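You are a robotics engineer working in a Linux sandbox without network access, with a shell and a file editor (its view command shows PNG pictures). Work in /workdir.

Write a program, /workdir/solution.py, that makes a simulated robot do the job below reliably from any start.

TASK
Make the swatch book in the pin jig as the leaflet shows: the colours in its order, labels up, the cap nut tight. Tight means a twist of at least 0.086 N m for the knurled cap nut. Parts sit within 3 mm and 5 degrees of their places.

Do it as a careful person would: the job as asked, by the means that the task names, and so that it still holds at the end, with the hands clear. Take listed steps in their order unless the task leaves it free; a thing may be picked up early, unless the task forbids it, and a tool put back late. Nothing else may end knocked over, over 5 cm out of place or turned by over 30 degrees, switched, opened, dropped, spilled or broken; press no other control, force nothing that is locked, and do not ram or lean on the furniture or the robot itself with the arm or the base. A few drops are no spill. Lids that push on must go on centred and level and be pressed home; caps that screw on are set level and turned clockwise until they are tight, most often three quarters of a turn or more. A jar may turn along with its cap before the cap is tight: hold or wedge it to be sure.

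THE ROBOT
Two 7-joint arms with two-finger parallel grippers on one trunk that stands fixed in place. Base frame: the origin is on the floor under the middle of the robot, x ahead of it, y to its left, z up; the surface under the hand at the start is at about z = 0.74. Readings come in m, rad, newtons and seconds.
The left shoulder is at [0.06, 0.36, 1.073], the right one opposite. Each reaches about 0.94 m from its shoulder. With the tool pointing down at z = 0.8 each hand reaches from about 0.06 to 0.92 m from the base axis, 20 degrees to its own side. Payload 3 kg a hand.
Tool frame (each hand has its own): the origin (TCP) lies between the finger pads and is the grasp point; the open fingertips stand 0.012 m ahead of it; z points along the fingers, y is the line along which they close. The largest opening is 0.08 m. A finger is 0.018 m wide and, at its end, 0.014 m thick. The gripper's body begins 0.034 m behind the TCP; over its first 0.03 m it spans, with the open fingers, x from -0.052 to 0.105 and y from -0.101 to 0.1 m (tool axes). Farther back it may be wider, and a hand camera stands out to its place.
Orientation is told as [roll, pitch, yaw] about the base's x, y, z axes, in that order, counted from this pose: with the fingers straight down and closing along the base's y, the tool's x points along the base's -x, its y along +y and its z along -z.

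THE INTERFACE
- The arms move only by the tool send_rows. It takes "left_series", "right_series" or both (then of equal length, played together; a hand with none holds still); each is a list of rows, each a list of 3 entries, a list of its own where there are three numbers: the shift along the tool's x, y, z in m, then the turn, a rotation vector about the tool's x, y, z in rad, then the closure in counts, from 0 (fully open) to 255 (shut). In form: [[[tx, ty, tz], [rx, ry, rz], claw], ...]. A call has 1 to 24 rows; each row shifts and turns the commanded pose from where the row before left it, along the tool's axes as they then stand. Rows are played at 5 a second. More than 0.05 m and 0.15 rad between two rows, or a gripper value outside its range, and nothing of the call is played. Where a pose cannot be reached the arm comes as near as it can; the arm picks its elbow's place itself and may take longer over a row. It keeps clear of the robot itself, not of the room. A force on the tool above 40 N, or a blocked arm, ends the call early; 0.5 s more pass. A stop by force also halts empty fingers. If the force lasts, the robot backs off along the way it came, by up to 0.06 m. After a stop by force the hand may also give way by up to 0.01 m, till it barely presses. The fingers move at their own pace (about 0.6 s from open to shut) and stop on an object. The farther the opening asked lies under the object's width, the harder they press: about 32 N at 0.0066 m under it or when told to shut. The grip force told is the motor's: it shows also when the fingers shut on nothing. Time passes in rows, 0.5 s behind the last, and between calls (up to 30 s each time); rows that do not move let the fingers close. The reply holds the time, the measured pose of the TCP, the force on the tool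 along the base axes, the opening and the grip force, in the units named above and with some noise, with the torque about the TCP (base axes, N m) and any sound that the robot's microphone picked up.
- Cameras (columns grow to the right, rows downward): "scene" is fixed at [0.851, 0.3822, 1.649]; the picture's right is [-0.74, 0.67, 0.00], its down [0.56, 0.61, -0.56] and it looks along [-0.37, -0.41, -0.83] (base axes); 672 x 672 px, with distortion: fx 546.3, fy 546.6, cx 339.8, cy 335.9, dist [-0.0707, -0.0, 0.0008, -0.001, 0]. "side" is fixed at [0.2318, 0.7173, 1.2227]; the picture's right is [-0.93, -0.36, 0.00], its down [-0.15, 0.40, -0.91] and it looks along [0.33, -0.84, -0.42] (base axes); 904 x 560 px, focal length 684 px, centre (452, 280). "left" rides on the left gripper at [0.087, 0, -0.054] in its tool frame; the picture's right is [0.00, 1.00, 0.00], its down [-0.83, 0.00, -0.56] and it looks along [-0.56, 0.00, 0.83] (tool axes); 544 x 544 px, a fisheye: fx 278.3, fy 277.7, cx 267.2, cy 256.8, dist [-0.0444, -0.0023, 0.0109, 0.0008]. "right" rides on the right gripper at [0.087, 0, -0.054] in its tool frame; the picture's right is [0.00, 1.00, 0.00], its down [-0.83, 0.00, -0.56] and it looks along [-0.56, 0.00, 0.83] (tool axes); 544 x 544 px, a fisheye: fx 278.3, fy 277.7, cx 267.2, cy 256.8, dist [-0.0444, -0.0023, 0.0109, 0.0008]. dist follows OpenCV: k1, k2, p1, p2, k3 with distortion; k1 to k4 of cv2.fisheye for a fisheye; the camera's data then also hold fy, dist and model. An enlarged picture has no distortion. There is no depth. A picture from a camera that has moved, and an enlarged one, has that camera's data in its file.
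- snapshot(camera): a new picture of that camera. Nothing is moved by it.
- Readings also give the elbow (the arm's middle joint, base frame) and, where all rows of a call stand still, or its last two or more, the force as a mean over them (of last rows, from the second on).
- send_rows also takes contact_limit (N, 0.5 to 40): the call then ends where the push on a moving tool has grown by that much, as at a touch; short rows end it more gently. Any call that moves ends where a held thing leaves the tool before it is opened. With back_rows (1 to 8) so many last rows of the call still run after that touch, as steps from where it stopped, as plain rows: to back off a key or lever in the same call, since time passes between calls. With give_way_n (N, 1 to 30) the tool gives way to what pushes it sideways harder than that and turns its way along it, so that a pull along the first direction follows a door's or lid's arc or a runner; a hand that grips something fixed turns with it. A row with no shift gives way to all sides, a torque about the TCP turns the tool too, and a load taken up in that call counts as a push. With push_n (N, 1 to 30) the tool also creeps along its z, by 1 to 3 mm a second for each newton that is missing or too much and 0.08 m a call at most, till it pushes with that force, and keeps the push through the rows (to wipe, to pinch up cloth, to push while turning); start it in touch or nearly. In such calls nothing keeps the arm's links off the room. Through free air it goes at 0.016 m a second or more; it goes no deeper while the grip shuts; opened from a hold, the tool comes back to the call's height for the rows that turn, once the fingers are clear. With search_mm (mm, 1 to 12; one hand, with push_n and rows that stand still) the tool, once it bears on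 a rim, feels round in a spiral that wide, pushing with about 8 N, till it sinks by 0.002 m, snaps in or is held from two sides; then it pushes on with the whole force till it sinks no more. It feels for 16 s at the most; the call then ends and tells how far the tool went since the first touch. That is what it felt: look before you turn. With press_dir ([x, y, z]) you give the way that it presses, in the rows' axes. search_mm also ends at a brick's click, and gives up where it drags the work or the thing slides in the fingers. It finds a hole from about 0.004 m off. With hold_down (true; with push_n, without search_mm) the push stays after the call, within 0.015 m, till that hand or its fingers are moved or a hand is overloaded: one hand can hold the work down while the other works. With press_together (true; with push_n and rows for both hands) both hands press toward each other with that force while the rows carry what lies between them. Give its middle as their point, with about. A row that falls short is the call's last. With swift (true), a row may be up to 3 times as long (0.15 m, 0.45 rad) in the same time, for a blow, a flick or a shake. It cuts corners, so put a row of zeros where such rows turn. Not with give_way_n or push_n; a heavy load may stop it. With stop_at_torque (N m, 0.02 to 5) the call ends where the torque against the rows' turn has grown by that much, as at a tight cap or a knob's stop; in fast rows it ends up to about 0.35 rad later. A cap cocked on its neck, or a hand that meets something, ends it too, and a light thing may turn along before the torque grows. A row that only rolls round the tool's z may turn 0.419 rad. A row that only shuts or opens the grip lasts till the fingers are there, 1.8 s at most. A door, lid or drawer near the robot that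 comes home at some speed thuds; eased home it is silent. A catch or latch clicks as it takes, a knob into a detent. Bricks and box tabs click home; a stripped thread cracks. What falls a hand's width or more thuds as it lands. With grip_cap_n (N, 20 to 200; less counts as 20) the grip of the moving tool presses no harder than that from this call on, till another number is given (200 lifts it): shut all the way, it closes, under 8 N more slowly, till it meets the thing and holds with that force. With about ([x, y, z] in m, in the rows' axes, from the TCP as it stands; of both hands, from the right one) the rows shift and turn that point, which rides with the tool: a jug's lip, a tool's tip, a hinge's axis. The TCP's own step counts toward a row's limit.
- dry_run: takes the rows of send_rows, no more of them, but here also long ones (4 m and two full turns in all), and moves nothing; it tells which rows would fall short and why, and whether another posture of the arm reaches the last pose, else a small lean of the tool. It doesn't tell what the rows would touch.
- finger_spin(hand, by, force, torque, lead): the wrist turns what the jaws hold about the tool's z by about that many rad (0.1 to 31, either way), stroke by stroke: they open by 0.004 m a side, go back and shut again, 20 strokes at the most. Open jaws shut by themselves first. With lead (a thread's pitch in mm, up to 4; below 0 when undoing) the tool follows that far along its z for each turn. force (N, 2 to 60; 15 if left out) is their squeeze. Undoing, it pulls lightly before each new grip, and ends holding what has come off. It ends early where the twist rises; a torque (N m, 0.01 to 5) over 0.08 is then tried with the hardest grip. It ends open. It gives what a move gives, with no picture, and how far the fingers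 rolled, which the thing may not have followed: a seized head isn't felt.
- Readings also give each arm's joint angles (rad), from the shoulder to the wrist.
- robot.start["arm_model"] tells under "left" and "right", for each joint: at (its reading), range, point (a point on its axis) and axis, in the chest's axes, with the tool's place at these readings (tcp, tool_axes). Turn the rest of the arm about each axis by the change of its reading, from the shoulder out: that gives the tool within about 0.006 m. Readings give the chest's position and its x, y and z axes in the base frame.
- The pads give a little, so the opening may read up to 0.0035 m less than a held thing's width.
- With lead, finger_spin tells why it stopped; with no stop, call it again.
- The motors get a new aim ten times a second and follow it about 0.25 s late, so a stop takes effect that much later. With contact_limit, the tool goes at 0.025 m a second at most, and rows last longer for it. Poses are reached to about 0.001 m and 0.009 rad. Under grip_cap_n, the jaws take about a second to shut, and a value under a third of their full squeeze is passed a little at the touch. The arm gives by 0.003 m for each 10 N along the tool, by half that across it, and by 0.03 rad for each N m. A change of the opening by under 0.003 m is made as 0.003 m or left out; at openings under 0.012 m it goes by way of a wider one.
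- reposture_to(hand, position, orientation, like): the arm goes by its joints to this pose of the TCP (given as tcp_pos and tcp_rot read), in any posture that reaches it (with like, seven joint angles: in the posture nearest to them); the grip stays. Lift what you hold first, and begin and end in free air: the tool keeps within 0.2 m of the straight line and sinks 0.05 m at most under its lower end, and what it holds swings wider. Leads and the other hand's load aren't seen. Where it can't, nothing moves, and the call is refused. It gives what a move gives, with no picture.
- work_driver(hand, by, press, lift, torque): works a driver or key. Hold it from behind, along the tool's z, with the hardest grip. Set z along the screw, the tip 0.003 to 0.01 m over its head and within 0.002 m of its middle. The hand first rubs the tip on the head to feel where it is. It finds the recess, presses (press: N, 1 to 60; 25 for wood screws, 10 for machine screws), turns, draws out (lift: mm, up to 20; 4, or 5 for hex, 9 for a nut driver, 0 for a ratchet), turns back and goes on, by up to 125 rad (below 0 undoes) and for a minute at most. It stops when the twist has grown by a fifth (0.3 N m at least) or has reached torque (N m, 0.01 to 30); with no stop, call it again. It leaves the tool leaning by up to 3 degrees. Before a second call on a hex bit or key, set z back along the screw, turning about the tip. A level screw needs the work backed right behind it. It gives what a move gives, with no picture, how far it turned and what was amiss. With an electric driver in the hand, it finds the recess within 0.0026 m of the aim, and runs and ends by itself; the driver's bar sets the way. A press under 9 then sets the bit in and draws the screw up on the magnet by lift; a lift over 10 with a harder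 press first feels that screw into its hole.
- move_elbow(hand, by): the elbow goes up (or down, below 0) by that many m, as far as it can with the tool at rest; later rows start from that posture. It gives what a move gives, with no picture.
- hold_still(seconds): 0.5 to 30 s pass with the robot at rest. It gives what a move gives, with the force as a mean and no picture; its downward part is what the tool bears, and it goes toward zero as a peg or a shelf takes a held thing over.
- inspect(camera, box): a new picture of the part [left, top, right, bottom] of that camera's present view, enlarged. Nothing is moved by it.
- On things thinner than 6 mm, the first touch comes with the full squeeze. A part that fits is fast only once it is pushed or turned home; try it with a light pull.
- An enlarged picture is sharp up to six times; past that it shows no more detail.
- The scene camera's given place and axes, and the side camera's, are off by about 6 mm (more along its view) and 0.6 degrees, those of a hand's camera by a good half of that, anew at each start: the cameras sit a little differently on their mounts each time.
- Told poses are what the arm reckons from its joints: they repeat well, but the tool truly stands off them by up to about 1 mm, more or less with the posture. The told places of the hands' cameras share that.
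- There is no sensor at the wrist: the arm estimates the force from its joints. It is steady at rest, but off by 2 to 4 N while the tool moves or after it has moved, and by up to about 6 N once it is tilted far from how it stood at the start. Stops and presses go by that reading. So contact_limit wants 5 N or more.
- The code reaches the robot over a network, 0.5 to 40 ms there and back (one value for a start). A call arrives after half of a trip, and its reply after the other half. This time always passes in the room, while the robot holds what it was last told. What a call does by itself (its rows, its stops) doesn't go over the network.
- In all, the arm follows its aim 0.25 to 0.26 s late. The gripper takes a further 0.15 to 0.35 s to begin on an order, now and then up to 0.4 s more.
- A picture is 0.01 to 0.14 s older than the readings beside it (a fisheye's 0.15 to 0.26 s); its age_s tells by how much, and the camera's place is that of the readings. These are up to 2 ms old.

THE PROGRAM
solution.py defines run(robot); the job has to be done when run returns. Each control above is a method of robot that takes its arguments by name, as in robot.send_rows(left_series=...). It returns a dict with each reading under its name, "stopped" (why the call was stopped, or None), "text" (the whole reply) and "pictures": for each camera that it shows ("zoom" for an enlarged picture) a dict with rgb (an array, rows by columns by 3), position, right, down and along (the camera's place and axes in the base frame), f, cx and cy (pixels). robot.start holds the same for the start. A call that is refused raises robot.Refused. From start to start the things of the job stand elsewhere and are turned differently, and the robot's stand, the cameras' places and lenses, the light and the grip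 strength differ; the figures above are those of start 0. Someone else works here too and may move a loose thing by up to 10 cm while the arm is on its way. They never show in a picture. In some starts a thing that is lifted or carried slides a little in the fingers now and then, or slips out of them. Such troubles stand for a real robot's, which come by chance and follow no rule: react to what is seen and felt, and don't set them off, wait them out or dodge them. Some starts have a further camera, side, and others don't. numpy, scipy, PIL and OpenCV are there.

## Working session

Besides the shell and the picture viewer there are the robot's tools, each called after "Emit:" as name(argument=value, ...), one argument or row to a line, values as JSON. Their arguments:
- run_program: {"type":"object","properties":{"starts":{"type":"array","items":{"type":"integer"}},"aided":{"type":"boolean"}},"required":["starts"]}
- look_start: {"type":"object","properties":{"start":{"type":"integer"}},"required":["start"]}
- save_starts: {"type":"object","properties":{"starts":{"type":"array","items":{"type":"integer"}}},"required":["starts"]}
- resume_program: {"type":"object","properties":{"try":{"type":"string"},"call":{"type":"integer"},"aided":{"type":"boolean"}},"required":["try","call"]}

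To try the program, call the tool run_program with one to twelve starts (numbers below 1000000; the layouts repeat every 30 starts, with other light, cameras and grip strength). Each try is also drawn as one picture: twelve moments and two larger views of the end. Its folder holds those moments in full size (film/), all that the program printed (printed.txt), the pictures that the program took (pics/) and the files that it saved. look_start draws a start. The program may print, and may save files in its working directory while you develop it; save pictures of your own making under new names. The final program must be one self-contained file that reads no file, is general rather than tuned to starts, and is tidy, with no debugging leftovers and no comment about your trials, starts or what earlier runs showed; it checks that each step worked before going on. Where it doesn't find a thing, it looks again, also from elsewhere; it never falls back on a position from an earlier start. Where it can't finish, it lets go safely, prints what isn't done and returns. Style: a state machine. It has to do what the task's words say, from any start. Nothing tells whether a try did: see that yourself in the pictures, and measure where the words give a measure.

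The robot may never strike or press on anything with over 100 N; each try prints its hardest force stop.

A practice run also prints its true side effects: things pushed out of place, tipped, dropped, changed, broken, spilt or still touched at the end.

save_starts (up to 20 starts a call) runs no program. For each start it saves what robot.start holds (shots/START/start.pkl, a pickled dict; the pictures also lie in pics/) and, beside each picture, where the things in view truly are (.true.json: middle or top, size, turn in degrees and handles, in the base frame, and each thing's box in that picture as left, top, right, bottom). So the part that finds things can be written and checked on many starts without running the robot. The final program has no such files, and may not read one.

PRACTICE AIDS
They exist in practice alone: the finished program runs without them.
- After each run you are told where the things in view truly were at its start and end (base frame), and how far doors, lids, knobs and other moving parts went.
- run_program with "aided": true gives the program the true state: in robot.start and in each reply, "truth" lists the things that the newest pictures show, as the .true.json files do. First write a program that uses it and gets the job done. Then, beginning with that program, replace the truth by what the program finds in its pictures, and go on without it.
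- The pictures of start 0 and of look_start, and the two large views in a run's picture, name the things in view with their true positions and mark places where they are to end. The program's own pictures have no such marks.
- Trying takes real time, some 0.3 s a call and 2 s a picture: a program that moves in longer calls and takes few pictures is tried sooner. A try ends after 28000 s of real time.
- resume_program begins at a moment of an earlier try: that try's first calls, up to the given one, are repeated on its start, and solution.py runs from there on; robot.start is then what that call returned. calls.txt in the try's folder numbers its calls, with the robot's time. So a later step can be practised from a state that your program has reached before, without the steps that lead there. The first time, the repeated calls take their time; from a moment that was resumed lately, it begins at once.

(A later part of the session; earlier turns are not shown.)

```bash
cd /workdir && sed -n 290,530p src/f_job.py; cat build.py; cat dev/p_drop.py; cat tt.sh fs.sh; cat dev/ev.py
```

```text
        if distance(before, self.sighted[self.part].pose) > 0.012:
            return self.approach
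        self.make_plan()
        if self.plan is None:
            raise Setback("there is no room to grip it")
        if self.plan.hand != self.hand:
            return self.approach
        self.overturned = self.part != BACK and self.lies_overturned(view)
        return self.pick if self.plan.way is None else self.shove

    def reach_down(self):
        """Lowers the hand to its planned pose, the last of the way by feel; tells whether it got there."""
        hand, arms = self.hand, self.arms
        goal = self.sighted[self.part].pose @ self.plan.pose
        arms.jaws[hand] = self.plan.opening
        arms.raise_elbow(hand)
        near = raised(goal, 0.05 if self.setbacks else 0.022)
        arms.go(hand, *self.route(hand, raised(goal, LOOK_HEIGHT)), near, stride=0.02, rest=1)
        arms.move(hand, goal, stride=0.003, rest=1, contact_limit=7)
        return distance(arms.pose(hand), goal) < (0.004 if self.part == NUT else 0.008)

    def missed(self):
        """Notes that something is in the fingers' way here."""
        under_fingers = raised(levelled(self.arms.pose(self.hand)), -0.002)
        self.felt += [block(under_fingers, 0.004, 0.004, y=side * (self.plan.opening / 2 + 0.007)) for side in (-1, 1)]
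        return Setback("the fingers did not get at it")

    def shove(self):
        hand, arms, plan, fit = self.hand, self.arms, self.plan, self.sighted[self.part]
        if not self.reach_down():
            raise self.missed()
        feel = {"contact_limit": 10}
        if plan.on_top:
            feel = arms.pressing_down(hand, 7)
            arms.move(hand, rest=6, **feel)
        arms.move(hand, shifted(arms.aim[hand], plan.way), stride=0.005, **feel)
        self.rise(0.03)
        fit.pose = self.planner.room.resting(shifted(fit.pose, plan.way))
        return self.approach

    def close_on_part(self, hand):
        """Grips brass as firmly as it can, and a board as gently."""
        squeeze, cap = (0.012, 200) if self.part in (BACK, NUT) else (0.006, 20)
        self.arms.set_jaws(hand, max(self.plan.width - squeeze, 0.0), grip_cap_n=cap)

    def pick(self):
        pose = self.sighted[self.part].pose
        if self.part == NUT and self.overturned:
            self.plan.pose = at_height(self.plan.pose, NUT_HEIGHT + FINGERTIP - 0.004)
        if self.reach_down():
            self.close_on_part(self.hand)
        if not self.has_part:
            raise self.missed()
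        self.held = inverse(self.arms.pose(self.hand)) @ pose
        if self.plan.width == BOARD_THICKNESS:
            self.held = pose_at((self.held[0, 3], 0.0, -np.hypot(*self.held[1:3, 3])),
                                roll=np.copysign(np.pi / 2, self.held[2, 1]))
        if self.part == NUT:
            self.held[1, 3] = 0.0
            self.origin = self.seat @ pose_at((-0.03, 0.0, 0.0))
        elif self.origin is None:
            self.origin = pose
        self.rise(0.02)
        return self.carry

    def carry(self):
        if self.overturned and abs(self.held[2, 1]) < 0.15:
            return self.turn_over
        if not self.planner.fits_jig(self.hand, self.held):
            return self.put_down
        return self.place_nut if self.part == NUT else self.align

    def turn_over(self):
        """Hands the part to the other hand, which meets it from the far side: the nut tip to tip, a board beside."""
        giver, taker, arms, away = self.hand, OTHER[self.hand], self.arms, pose_at((0.0, 0.0, 0.06))
        meeting = pose_at((0.5, self.jig[1, 3] + 0.05, self.jig[2, 3] + 0.25), roll=-SIDE[giver] * np.pi / 2)
        self.travel(giver, levelled(meeting))
        arms.go(giver, meeting)
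        self.see_held()
        if self.part == NUT:
            grip = pose_at((0.0, 0.0, -2 * FINGERTIP - 0.0003), roll=np.pi)
        else:
            grip = self.held @ pose_at((np.copysign(0.024, self.held[0, 3]), 0.0, -0.007), roll=np.pi)
        upright = self.held @ pose_at((0.0, 0.0, NUT_HEIGHT if self.part == NUT else -BOARD_THICKNESS), roll=np.pi)
        goal, arms.jaws[taker] = arms.pose(giver) @ grip, self.plan.opening
        self.parked.clear()
        arms.go(taker, goal @ away @ away, goal @ away)
        if arms.move(taker, goal, stride=0.004, contact_limit=10):
            self.close_on_part(taker)
        if arms.holds(taker, self.plan.width):
            self.hand, self.held, self.overturned = taker, inverse(grip) @ upright, False
        free = OTHER[self.hand]
        arms.set_jaws(free, self.plan.opening)
        arms.go(free, arms.aim[free] @ away @ away, stride=0.015)
        self.park(free)
        arms.go(self.hand, levelled(arms.aim[self.hand]))
        return self.put_down

    # ------------------------------------------------------------ states: laying a board in

    def with_part_at(self, place):
        return self.planner.holding(self.hand, self.held, place)

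    def align(self):
        self.travel(self.hand, self.with_part_at(raised(self.jig, TALL_PIN_HEIGHT + 0.0145)), stride=0.03)
        self.see_held()
        return self.lower if self.planner.fits_jig(self.hand, self.held) else self.put_down

    def lower(self):
        hand, arms = self.hand, self.arms
        over = self.with_part_at(raised(self.jig, TALL_PIN_HEIGHT + BOARD_THICKNESS + 0.003))
        arms.go(hand, over, stride=0.005, rest=1)
        arms.settle(hand, over)
        arms.move(hand, raised(arms.aim[hand], -0.009), stride=0.002, contact_limit=8)
        shift = np.linalg.norm(transform(self.see_held(), BOARD.points) - BOARD.points, axis=1).max()
        if shift > 0.004 or arms.pose(hand)[2, 3] > over[2, 3] - 0.006:
            raise Setback("it caught on the post or a pin")
        arms.move(hand, self.with_part_at(raised(self.seat, 0.0015)), stride=0.003, rest=1, contact_limit=8)
        self.let_go()
        return self.check_board

    def check_board(self):
        for presses_left in (2, 1, 0):
            view = self.look_at_jig(self.hand)
            fits = [fit_outline(view, BOARD, self.seat @ pose_at((0.0, 0.0, 0.06 * slope), pitch=-slope),
                                self.sighted[self.part].colour, (0.003, 0.003, 0.003, 0.03, 0.03, 0.03))
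                    for slope in (0.0, 0.1, 0.2)]
            fit = self.sighted[self.part] = max(fits, key=lambda fit: round(fit.support, 1))
            self.robot._note(f"check {_P(inverse(self.seat) @ fit.pose)} {fit.support:.2f}")#DEV
            if self.is_seated(fit):
                break
            if not presses_left or not self.is_seated(fit, height=POST_HEIGHT):
                raise Setback("it does not lie flat in the jig")
            self.press_down(fit.pose)
        self.sighted.pop(self.todo.pop(0))
        self.layers += 1
        return self.next_part

    def press_down(self, pose):
        """Frees a board that has jammed on the post, with a fingertip at each side of it."""
        hand, arms = self.hand, self.arms
        fingertips = self.arms.leaning_to_reach(hand, self.seat @ pose_at((HOLE_X, 0.0, FINGERTIP)))
        arms.jaws[hand] = 0.016
        self.travel(hand, at_height(fingertips, transform(pose, (HOLE_X, 0.0, FINGERTIP + 0.008))[2]))
        arms.move(hand, fingertips, stride=0.002, contact_limit=10)
        self.rise(0.02)

    # ------------------------------------------------------------ states: the cap nut

    def place_nut(self):
        """Feels the nut onto the post's tip and lets go, so that it settles level on the thread."""
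        hand, arms, tip = self.hand, self.arms, raised(self.seat, self.thread_left)
        self.travel(hand, raised(self.with_part_at(tip), 0.014))
        expected = self.held
        change = self.see_held()
        if tilt_of(change) > 0.12:
            return self.put_down
        self.held = expected @ pose_at(change[:3, 3])
        over = raised(self.with_part_at(tip), 0.003)
        arms.go(hand, over, stride=0.004, rest=1)
        arms.settle(hand, over, 0.0006)
        arms.move(hand, rest=10, search_mm=4, **arms.pressing_down(hand, 6))
        if arms.pose(hand)[2, 3] > over[2, 3] - 0.0035:
            raise Setback("it did not find the post")
        self.let_go()
        return self.screw_down

    def reach_round_nut(self):
        """Sets the open fingers round the nut on the post."""
        hand, arms, nut = self.hand, self.arms, self.nut_on_post()
        if nut is None:
            raise Setback("it is not on the post")
        goal = at_height(nut, max(nut[2, 3] - 0.001, self.seat[2, 3]) + NUT_GRIP_HEIGHT) @ pose_at(yaw=1.2)
        self.travel(hand, raised(goal, 0.025))
        arms.go(hand, goal, stride=0.005)
        arms.settle(hand, goal)

    def screw_down(self):
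        for _ in range(5):
            self.reach_round_nut()
            if self.arms.spin(self.hand, 15.0, SNUG_TORQUE, THREAD_PITCH):
                return self.tighten
        raise Setback("it does not come down on the title cover")

    def tighten(self):
        """Twists the nut until the wrist feels the torque; a weak grip slips, and has to do with less."""
        for torque in TIGHT_TORQUES:
            self.reach_round_nut()
            if self.arms.spin(self.hand, 2.5, torque, 0.0):
                return self.check_nut
        raise Setback("it does not get tight")

    def check_nut(self):
        nut = self.nut_on_post()
        if nut is None or nut[2, 3] > self.seat[2, 3] + 0.003:
            raise Setback("it is not screwed home")
        self.todo.pop(0)
        return self.finish

    def finish(self):
        """Leaves with the hands empty and clear, whether the book is done or not."""
        steps = [self.put_down if self.has_part else self.let_go] if self.held is not None else []
        for step in [*steps, *(partial(self.park, hand) for hand in self.jigs)]:
            with suppress(Setback, self.robot.Refused):
                step()
        print("Not done: " + ", ".join(self.todo) if self.todo else "The swatch book is done.")

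    # ------------------------------------------------------------ states: setbacks

    def recover(self):
        self.looks = 0
        if "leaflet" not in self.tall:
            return self.locate_jig
        if self.held is not None:
            if self.has_part:
                return self.carry if self.setbacks % 2 else self.put_down
            self.sighted[self.part].pose = self.arms.pose(self.hand) @ self.held
        self.let_go()
        return self.screw_down if self.part == NUT and self.nut_on_post() is not None else self.search

    def put_down(self):
        """Lays the part on a free place, to take it anew; one that hangs aslant is left to tip over flat."""
        hand, planner, roll = self.hand, self.planner, 0.8 * np.arcsin(np.clip(self.held[2, 1], -1.0, 1.0))
        hinge = pose_at((0.0, -np.sign(roll) * BOARD_WIDTH / 2, 0.0))
        aslant = hinge @ pose_at(roll=roll) @ inverse(hinge)
        places = [self.origin]
        if self.part not in (BACK, NUT):
            places += [place for name, place in self.rack_places.items() if name not in self.todo]
        place = min(places, key=lambda place: distance(place, self.arms.pose(hand)) + planner.tightness(
            hand, raised(self.with_part_at(place @ aslant), 0.005), self.plan.width, self.plan.opening))
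        self.travel(hand, raised(self.with_part_at(place @ aslant), 0.02))
        self.arms.move(hand, self.with_part_at(place @ aslant), stride=0.002, rest=1, contact_limit=7)
        self.let_go()
        self.sighted[self.part].pose = place
        return self.approach


def run(robot):
    Job(robot).run()
"""build.py [final] | [run_folder call [state]] [+patch.py]"""
import sys,glob,pickle,base64
a=[x for x in sys.argv[1:] if not x.startswith('+')]; patch=[x[1:] for x in sys.argv[1:] if x.startswith('+')]
s=''.join(open(f).read() for f in sorted(glob.glob('src/*.py')))
if a==['final']: s=''.join(l for l in s.splitlines(True) if '#DEV' not in l)
else:
    t=open('dev/tail.py').read()
    if a:
        f=open(glob.glob(f'runs/{a[0]}*')[0]+'/states.pkl','rb')
        while True:
            n,name,st=pickle.load(f)
            if n==int(a[1]): break
        t=t.replace('_RESUME=None','_RESUME='+repr(base64.b64encode(pickle.dumps((a[2] if len(a)>2 else name,st)))))
    s+=t+''.join(open(p).read() for p in patch)
open('solution.py','w').write(s); compile(s,'s','exec')

def _patch(job,R):
    import zlib
    rng=np.random.default_rng(zlib.crc32(R.start['pictures']['left']['rgb'].tobytes())); done=set(); carry=job.carry
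    def c():
        if job.part in done: return carry()
        done.add(job.part); a=job.arms; h=job.hand
        goal=raised(job.with_part_at(raised(job.seat,job.thread_left)),.012) if job.part==NUT else job.with_part_at(raised(job.jig,TALL_PIN_HEIGHT+.0145))
        P=[a.aim[h]]
        for g in job.route(h,goal): P+=a._between(h,P[-1],g,.03)
        k=int(rng.integers(max(2,len(P)-9),len(P)+1)); P=(P+[P[-1]])[:k+1]
        rows=[a._row(h,x,y) for x,y in zip(P,P[1:])]
        for r in rows[-3:]: r[2]=round(255*(1-(job.plan.width+.004)/.08))
        if len(rows)>24: R.send_rows(**{h+'_series':rows[:-24]})
        a.reading=R.send_rows(**{h+'_series':rows[-24:]}); a.aim[h]=a.pose(h); a.jaws[h]=job.plan.width+.004
        R.hold_still(seconds=1)
        R._note('DROP '+job.part+' at '+_P(inverse(job.jig)@a.pose(h)))
        raise Setback('dropped')
    job.carry=c
# tt.sh run from to [width]
sed -n "/^$2 /,/^$3 /p" runs/$1/trace.txt | grep -v "snap\|insp" | sed -E "s/ t=[0-9.]+//; s/, /,/g; s/; the commanded pose.*//; s/ \['(cap nut|[a-z ]+)'\]//" | cut -c1-${4:-260}
# fs.sh run lines [which]
f=$(ls -d runs/$1)/trace.txt; n=$(grep -n SETBACK $f | sed -n ${3:-1}p | cut -d: -f1); echo "--- $1"; sed -n "$((n-$2)),${n}p" $f | sed 's/ t=[0-9.]*//; s/, /,/g' | cut -c1-${4:-250}
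"""events in runs: moved things, slides, setbacks"""
import sys,re,glob,numpy as np
sys.path[:0]=['dev']
from truth import named
for d in sorted(glob.glob('runs/'+sys.argv[1]+'*'),key=lambda d:int(d.split('start')[1])):
    s=int(d.split('start')[1]); N=named(s%30); out=[]; seen=set(); part=None; last=0
    for l in open(d+'/trace.txt'):
        if l[0].isdigit(): last=int(l.split()[0])
        m=re.match(r"  # == (\w+) \['(\w+)",l)
        if m: st,part=m.groups()
        m=re.match(r"  # find_boards (\w+)[a-z ]* (\[.*?\]) rpy(\[.*?\]) s=(\S+)",l)
        if m:
            p=np.array(eval(m[2])); r=eval(m[3])
            if m[1] not in seen:
                seen.add(m[1]); e=p[:2]-1000*np.array(N[m[1]]['centre'][:2])
                if np.hypot(*e)>6: out.append(f"{last}:MOVED {m[1]} {e.round()}")
            if max(abs(r[0]),abs(r[1]))>2.5 or float(m[4])<.7: out.append(f"{last}:odd {m[1]} z{p[2]} {r} s{m[4]}")
        m=re.match(r"  # fit_held_board (\[.*?\]) rpy(\[.*?\]) s=(\S+)",l)
        if m and part!='back' and st=='align':
            p=eval(m[1]); r=eval(m[2])
            if min(abs(p[0]-x) for x in(-19,0,19))>3 or abs(r[1])>9 or max(abs(r[0]),abs(r[2]))>3 or float(m[3])<.7: out.append(f"{last}:held {part} {p} {r} s{m[3]}")
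        if 'SETBACK' in l: out.append(f"{last}:SB {part}/{st}:"+l[11:50].strip())
        if 'left the tool' in l: out.append(f"{last}:SLIP "+re.search(r'p=(\[.*?\])',l)[1])
        if 'sound' in l or 'heard' in l: out.append(f"{last}:"+l[l.index('!!'):][:80].strip())
    print(s,' | '.join(out).replace(', ',','))
```

```bash
cd /workdir && cat dev/tail.py; ls runs/036*; sed -E "s/ t=[0-9.]+//; s/, /,/g" runs/036_start108/trace.txt | cut -c1-200 | head -70; python build.py
```

```text
# ---- development only
import pickle as _pk, time as _tm
np.set_printoptions(precision=3,suppress=True,linewidth=200)
def _P(p): return f"{np.round(p[:3,3]*1000,1).tolist()} rpy{np.round(np.degrees(Rotation.from_matrix(p[:3,:3]).as_euler('xyz')),1).tolist()}"
class _Rec:
    def __init__(s,robot):
        s._r=robot; s.start=robot.start; s.Refused=robot.Refused; s._f=open('log.pkl','wb'); s._n=0; s._t=open('trace.txt','w')
        s._put('start',{},robot.start)
    def _note(s,t): s._t.write('  # '+t+'\n'); s._t.flush()
    def _put(s,name,kw,o):
        o=dict(o); o['pictures']={c:{k:(cv2.imencode('.png',v)[1] if k=='rgb' else v) for k,v in p.items()} for c,p in (o.get('pictures') or {}).items()}
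        _pk.dump((name,kw,o),s._f); s._f.flush()
        ex=[l for l in o['text'].split('\n') if not l.startswith(('t:','left_','right_','chest','taken')) and 'joints allow' not in l]
        h=kw.get('hand') or kw.get('camera') or ('left' if 'left_series' in kw else 'right')
        line=f"{s._n} {name[:4]} {h[0]} { {k:v for k,v in kw.items() if 'series' not in k and k not in('camera','hand')} or ''}"
        if 't' in o and h in HANDS: line+=f" t={o['t']} p={np.round(np.array(o[h+'_tcp_pos'])*1000,1).tolist()} r={o[h+'_tcp_rot']} w={o[h+'_gripper_width']} g={o[h+'_grip_force']} F={o[h+'_ft_force']} q={np.round(o[h+'_joint angles'],1).tolist()}".replace(', ',',')
        s._t.write(line+(f' !! {ex}' if ex else '')+'\n'); s._t.flush(); s._n+=1
    def __getattr__(s,name):
        def f(**kw):
            o=getattr(s._r,name)(**kw); s._put(name,kw,o); return o
        return f
def _spy(R):
    G=globals()
    def wrap(n,fmt):
        f=G[n]
        def g(*a,**k):
            r=f(*a,**k)
            try: t=fmt(r,*a)
            except Exception as e: t=repr(e)
            if t: R._note(n+' '+t)
            return r
        G[n]=g
    F=lambda f:f"{_P(f.pose)} s={f.support:.2f} c={f.colour}"
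    wrap('find_boards',lambda r,v,names,*a:' '.join(f"{n} {F(f)} rel={getattr(f,'rel',[0])[0]:.2f} ev={getattr(f,'evidence','')}" for n,f in r.items()) if len(names)==1 else str({n:round(f.support,2) for n,f in r.items()}))
    wrap('fit_held_board',lambda r,v,*a:'None' if r is None else f"{_P(inverse(v.hand_pose)@r.pose)} s={r.support:.2f}")
    import sys
    wrap('fit_outline',lambda r,v,o,g,*a:f"jig d={_P(inverse(g)@r.pose)} s={r.support:.2f}" if sys._getframe(2).f_code.co_name=='look_at_jig' else '')
    wrap('shows_label',lambda r,v,*a:f'{v.label:.3f}')
    wrap('shows_bore',lambda r,v,*a:f'{v.bore:.2f}')
    wrap('bench_limits',lambda r,*a:str(np.array(r)))
    wrap('find_nuts',lambda r,*a:str(np.round(np.array(r)*1000,1).tolist()))
    wrap('calibrate',lambda r,*a:'None' if r is None else _P(r[0])+' '+_P(r[1]))
def _state(job):
    return {k:v for k,v in job.__dict__.items() if k not in('robot','arms','sighted','plan') and not callable(v)},{k:v for k,v in job.arms.__dict__.items() if k not in('robot','reading')},job.plan and job.plan.__dict__,{n:f.__dict__ for n,f in job.sighted.items()}
_RESUME=None
def run(robot):
    R=_Rec(robot); _spy(R)
    if _RESUME:
        import base64
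        name,(j,a,b,sg)=_pk.loads(base64.b64decode(_RESUME))
        job=Job.__new__(Job); job.labelled=set(); job.overturned=False; job.__dict__.update(j); job.robot=R; job.arms=Arms.__new__(Arms); job.arms.__dict__.update(a); job.arms.robot=R; job.arms.reading=robot.start
        if 'left_tcp_pos' not in robot.start: job.arms.reading=R.hold_still(seconds=.5)
        job.sighted={}; job.plan=b and Plan(**b)
        for n,d in sg.items(): job.sighted[n]=Fit.__new__(Fit); job.sighted[n].__dict__.update(d)
    else: job=Job(R); name='locate_jig'
    sf=open('states.pkl','wb'); depth=[0]
    def wrap(n):
        f=getattr(job,n)
        def g():
            if not depth[0]: R._note(f'== {n} {job.todo[:1]}'); _pk.dump((R._n-1,n,_state(job)),sf); sf.flush()
            depth[0]+=1
            try: return f()
            except Setback as e:
                if depth[0]==1: R._note(f'SETBACK {e}')
                raise
            finally: depth[0]-=1
        setattr(job,n,g)
    import inspect as _i
    for n,f in list(Job.__dict__.items()):
        if _i.isfunction(f) and f.__code__.co_argcount==1 and n!='run': wrap(n)
    if '_patch' in globals(): _patch(job,R)
    if _RESUME: job.locate_jig=getattr(job,name)
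    job.run()
calls.txt
film
film.png
log.pkl
pics
printed.txt
solution.py
states.pkl
trace.txt
0 star r  p=[547.1,-120.5,843.0] r=[-0.002,0.002,0.002] w=0.0325 g=0.0 F=[0.1,0.2,-0.3] q=[0.6,0.4,-0.2,2.2,0.1,0.5,0.4]
  # == search ['cap nut']
1 send r  p=[477.8,-390.7,968.2] r=[0.0,0.004,0.002] w=0.0325 g=0.1 F=[0.2,-0.2,-1.7] q=[0.3,-0.2,-0.4,2.6,-0.1,0.8,0.0]
2 snap r 
  # find_nuts [[551.7,-127.1,794.7]]
3 insp r {'box': [423,214,523,314]} !! ['2.44 times; it has an f,cx and cy of its own']
  # see_nut [0.5,0.9,-0.1] rpy[-0.4,0.2,-0.0] 0.33
  # == approach ['cap nut']
  # plan [24.3,-5.6,41.1] rpy[0.0,0.0,-0.1] right [0.0,0.0,13.5] rpy[0.0,0.0,0.0] 2.0 None
4 send r  p=[552.6,-126.0,872.9] r=[-0.002,0.002,0.002] w=0.0325 g=0.1 F=[-0.3,-1.4,-0.8] q=[0.6,0.3,-0.2,2.2,0.1,0.6,0.4]
5 snap r 
  # find_nuts [[554.2,-128.3,794.7]]
6 insp r {'box': [213,208,313,308]} !! ['5.28 times; it has an f,cx and cy of its own']
  # see_nut [-0.6,0.3,0.1] rpy[-0.2,0.1,-0.0] 1.00
  # plan [25.7,-7.4,41.3] rpy[0.0,0.0,-0.1] right [0.0,0.0,13.5] rpy[0.0,0.0,0.0] 1.9 None
7 insp r {'box': [213,202,313,302]} !! ['5.28 times; it has an f,cx and cy of its own']
  # shows_bore 1.14
  # == pick ['cap nut']
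8 send r  p=[553.8,-128.0,858.8] r=[-0.002,0.002,0.002] w=0.0325 g=0.0 F=[1.1,-1.1,0.2] q=[0.6,0.3,-0.2,2.2,0.1,0.6,0.4]
9 send r {'contact_limit': 7} p=[553.8,-128.0,809.4] r=[-0.002,0.002,0.002] w=0.0325 g=0.1 F=[1.4,-1.1,-1.0] q=[0.6,0.5,-0.1,2.2,0.1,0.5,0.3]
10 send r {'grip_cap_n': 200} p=[553.7,-128.0,809.4] r=[-0.002,0.002,0.002] w=0.0169 g=20.6 F=[1.1,-1.0,-1.1] q=[0.6,0.5,-0.1,2.2,0.1,0.5,0.3]
11 send r  p=[553.6,-128.0,829.7] r=[-0.002,0.002,0.002] w=0.0169 g=20.6 F=[0.8,0.6,-1.2] q=[0.6,0.4,-0.2,2.2,0.1,0.5,0.4]
  # == carry ['cap nut']
  # == turn_over ['cap nut']
12 send r  p=[499.8,-70.9,998.9] r=[0.002,0.0,0.0] w=0.0169 g=20.9 F=[0.3,-1.2,-0.5] q=[0.7,0.0,-0.1,2.2,0.0,0.9,0.6]
13 send r  p=[499.4,-71.0,998.7] r=[1.573,-0.002,-0.005] w=0.0169 g=20.9 F=[3.3,-5.1,-2.3] q=[0.5,0.2,-0.3,2.4,1.8,1.5,-1.1]
14 snap r 
15 insp r {'box': [214,295,314,395]} !! ['4.65 times; it has an f,cx and cy of its own']
  # see_nut [-0.7,1.0,1.6] rpy[1.0,-1.6,-0.0] 1.00
16 send l  p=[500.5,12.7,998.8] r=[-1.564,-0.005,-0.006] w=0.0323 g=0.1 F=[0.5,-0.8,0.0] q=[0.8,0.3,-0.5,2.4,1.9,1.5,-1.0]
17 send l {'contact_limit': 10} p=[500.4,-46.1,998.6] r=[-1.565,-0.005,-0.005] w=0.0324 g=0.1 F=[0.6,-0.2,0.8] q=[0.9,0.3,-0.4,2.3,2.0,1.4,-1.0]
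18 send l {'grip_cap_n': 200} p=[500.0,-46.3,998.7] r=[-1.565,-0.005,-0.005] w=0.0169 g=20.7 F=[0.7,0.7,0.5] q=[0.9,0.3,-0.4,2.3,2.0,1.4,-1.0]
19 send r  p=[499.8,-71.4,998.0] r=[1.573,0.0,-0.005] w=0.0315 g=0.0 F=[1.8,-6.9,-3.0] q=[0.5,0.2,-0.3,2.4,1.8,1.5,-1.1]
20 send r  p=[499.0,-191.0,998.8] r=[1.573,0.0,-0.003] w=0.0318 g=0.1 F=[2.6,-4.2,-2.0] q=[0.4,0.2,-0.5,2.5,1.5,1.7,-1.1]
21 send r  p=[448.0,-431.0,1008.5] r=[0.0,-0.004,0.002] w=0.0318 g=0.2 F=[0.3,-0.6,-0.4] q=[0.0,-0.4,-0.2,2.6,-0.1,0.9,-0.1]
22 send l  p=[500.6,-47.4,998.7] r=[0.004,-0.002,-0.009] w=0.0169 g=20.4 F=[-0.4,0.1,-0.6] q=[1.3,0.3,-0.6,2.0,0.2,1.0,0.6]
  # == put_down ['cap nut']
23 send l  p=[547.7,-120.1,826.5] r=[-0.006,-0.033,0.0] w=0.0169 g=20.7 F=[-0.5,-0.4,0.3] q=[1.2,0.8,-0.4,1.7,0.4,0.8,0.5]
24 send l {'contact_limit': 7} p=[547.4,-120.7,806.2] r=[-0.006,-0.033,0.0] w=0.0169 g=21.4 F=[-0.7,0.9,0.5] q=[1.2,0.8,-0.4,1.7,0.4,0.7,0.5]
25 send l  p=[547.3,-120.7,806.3] r=[-0.006,-0.033,0.0] w=0.0319 g=0.1 F=[-0.7,0.9,0.5] q=[1.2,0.8,-0.4,1.7,0.4,0.7,0.5]
26 send l  p=[546.7,-120.2,826.4] r=[-0.006,-0.033,0.0] w=0.0319 g=0.0 F=[0.5,0.1,0.3] q=[1.2,0.8,-0.4,1.7,0.4,0.8,0.5]
  # == approach ['cap nut']
  # plan [18.7,-1.0,41.2] rpy[0.0,0.0,-0.0] right [0.0,0.0,13.5] rpy[0.0,0.0,0.0] 2.0 None
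27 move l {'by': 0.3} p=[547.1,-119.8,826.3] r=[-0.006,-0.033,0.0] w=0.0319 g=0.0 F=[0.1,-0.9,0.2] q=[1.1,0.7,-0.3,1.7,0.3,0.7,0.6] !! ['left hand out of reach,approached as far as the arm can: row 1'
28 send l  p=[447.4,189.4,1008.5] r=[0.0,0.002,-0.004] w=0.0319 g=0.0 F=[-0.8,-1.8,1.0] q=[1.0,-0.3,-0.5,2.6,-0.2,0.9,0.6]
29 send r  p=[546.1,-120.6,871.9] r=[0.0,-0.002,0.0] w=0.0318 g=0.0 F=[-0.5,-0.8,-0.3] q=[0.3,0.3,0.1,2.3,-0.1,0.6,0.5]
30 snap r 
  # find_nuts [[546.0,-121.2,794.7]]
31 insp r {'box': [215,206,315,306]} !! ['5.29 times; it has an f,cx and cy of its own']
  # see_nut [-0.7,0.5,-0.1] rpy[-0.2,0.1,-0.0] 0.98
  # plan [17.4,-0.1,41.1] rpy[0.0,0.0,-0.1] right [0.0,0.0,13.5] rpy[0.0,0.0,0.0] 2.0 None
32 insp r {'box': [216,200,316,300]} !! ['5.29 times; it has an f,cx and cy of its own']
  # shows_bore -0.01
  # == pick ['cap nut']
33 send r  p=[545.3,-120.4,852.5] r=[-0.002,-0.002,0.0] w=0.0318 g=0.0 F=[1.0,-1.2,-0.5] q=[0.3,0.3,0.1,2.3,-0.1,0.6,0.5]
34 send r {'contact_limit': 7} p=[545.5,-120.1,803.0] r=[-0.002,-0.002,0.0] w=0.0318 g=0.0 F=[1.9,-0.8,-0.9] q=[0.3,0.5,0.1,2.2,-0.1,0.4,0.5]
35 send r {'grip_cap_n': 200} p=[545.5,-120.1,802.9] r=[-0.002,-0.002,0.0] w=0.0173 g=21.1 F=[1.8,-0.9,-0.7] q=[0.3,0.5,0.1,2.2,-0.1,0.4,0.5]
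36 send r  p=[545.1,-120.4,822.9] r=[-0.002,-0.002,0.0] w=0.0173 g=21.1 F=[0.4,-1.8,-0.5] q=[0.3,0.4,0.1,2.2,-0.1,0.5,0.5]
  # == carry ['cap nut']
  # == place_nut ['cap nut']
37 send r  p=[577.0,-120.9,825.5] r=[-0.002,-0.002,0.0] w=0.0173 g=21.2 F=[0.5,-1.0,-1.2] q=[0.3,0.5,0.1,2.1,-0.1,0.5,0.5]
38 snap r 
39 insp r {'box': [214,307,314,407]} !! ['4.47 times; it has an f,cx and cy of its own']
  # see_nut [0.1,0.8,0.1] rpy[-0.9,0.9,-0.0] 1.00
40 send r  p=[576.7,-120.8,814.6] r=[-0.002,-0.002,0.0] w=0.0173 g=21.7 F=[0.6,-1.2,0.0] q=[0.3,0.5,0.1,2.1,-0.1,0.5,0.5]
41 send r {'search_mm': 4,'push_n': 6,'press_dir': [0.001999998666666948,0.001999994666670939,0.9999960000053297]} p=[577.0,-118.7,808.9] r=[-0.005,-0.002,-0.003] w=0.0173 g=20.5 F=[1.3,-1.6,-0.2] q=[
42 send r  p=[576.9,-118.7,808.9] r=[-0.005,-0.003,-0.003] w=0.0323 g=0.1 F=[1.2,-0.9,-0.8] q=[0.3,0.5,0.1,2.1,-0.1,0.5,0.5]
43 send r  p=[577.3,-118.7,829.3] r=[-0.005,-0.003,-0.003] w=0.0323 g=0.0 F=[0.6,-1.3,-1.7] q=[0.3,0.5,0.1,2.1,-0.1,0.6,0.5]
  # == screw_down ['cap nut']
44 send r  p=[546.6,-120.4,843.0] r=[0.0,0.002,-0.002] w=0.0323 g=0.1 F=[1.0,-0.7,-1.7] q=[0.3,0.4,0.1,2.2,-0.1,0.5,0.5]
```

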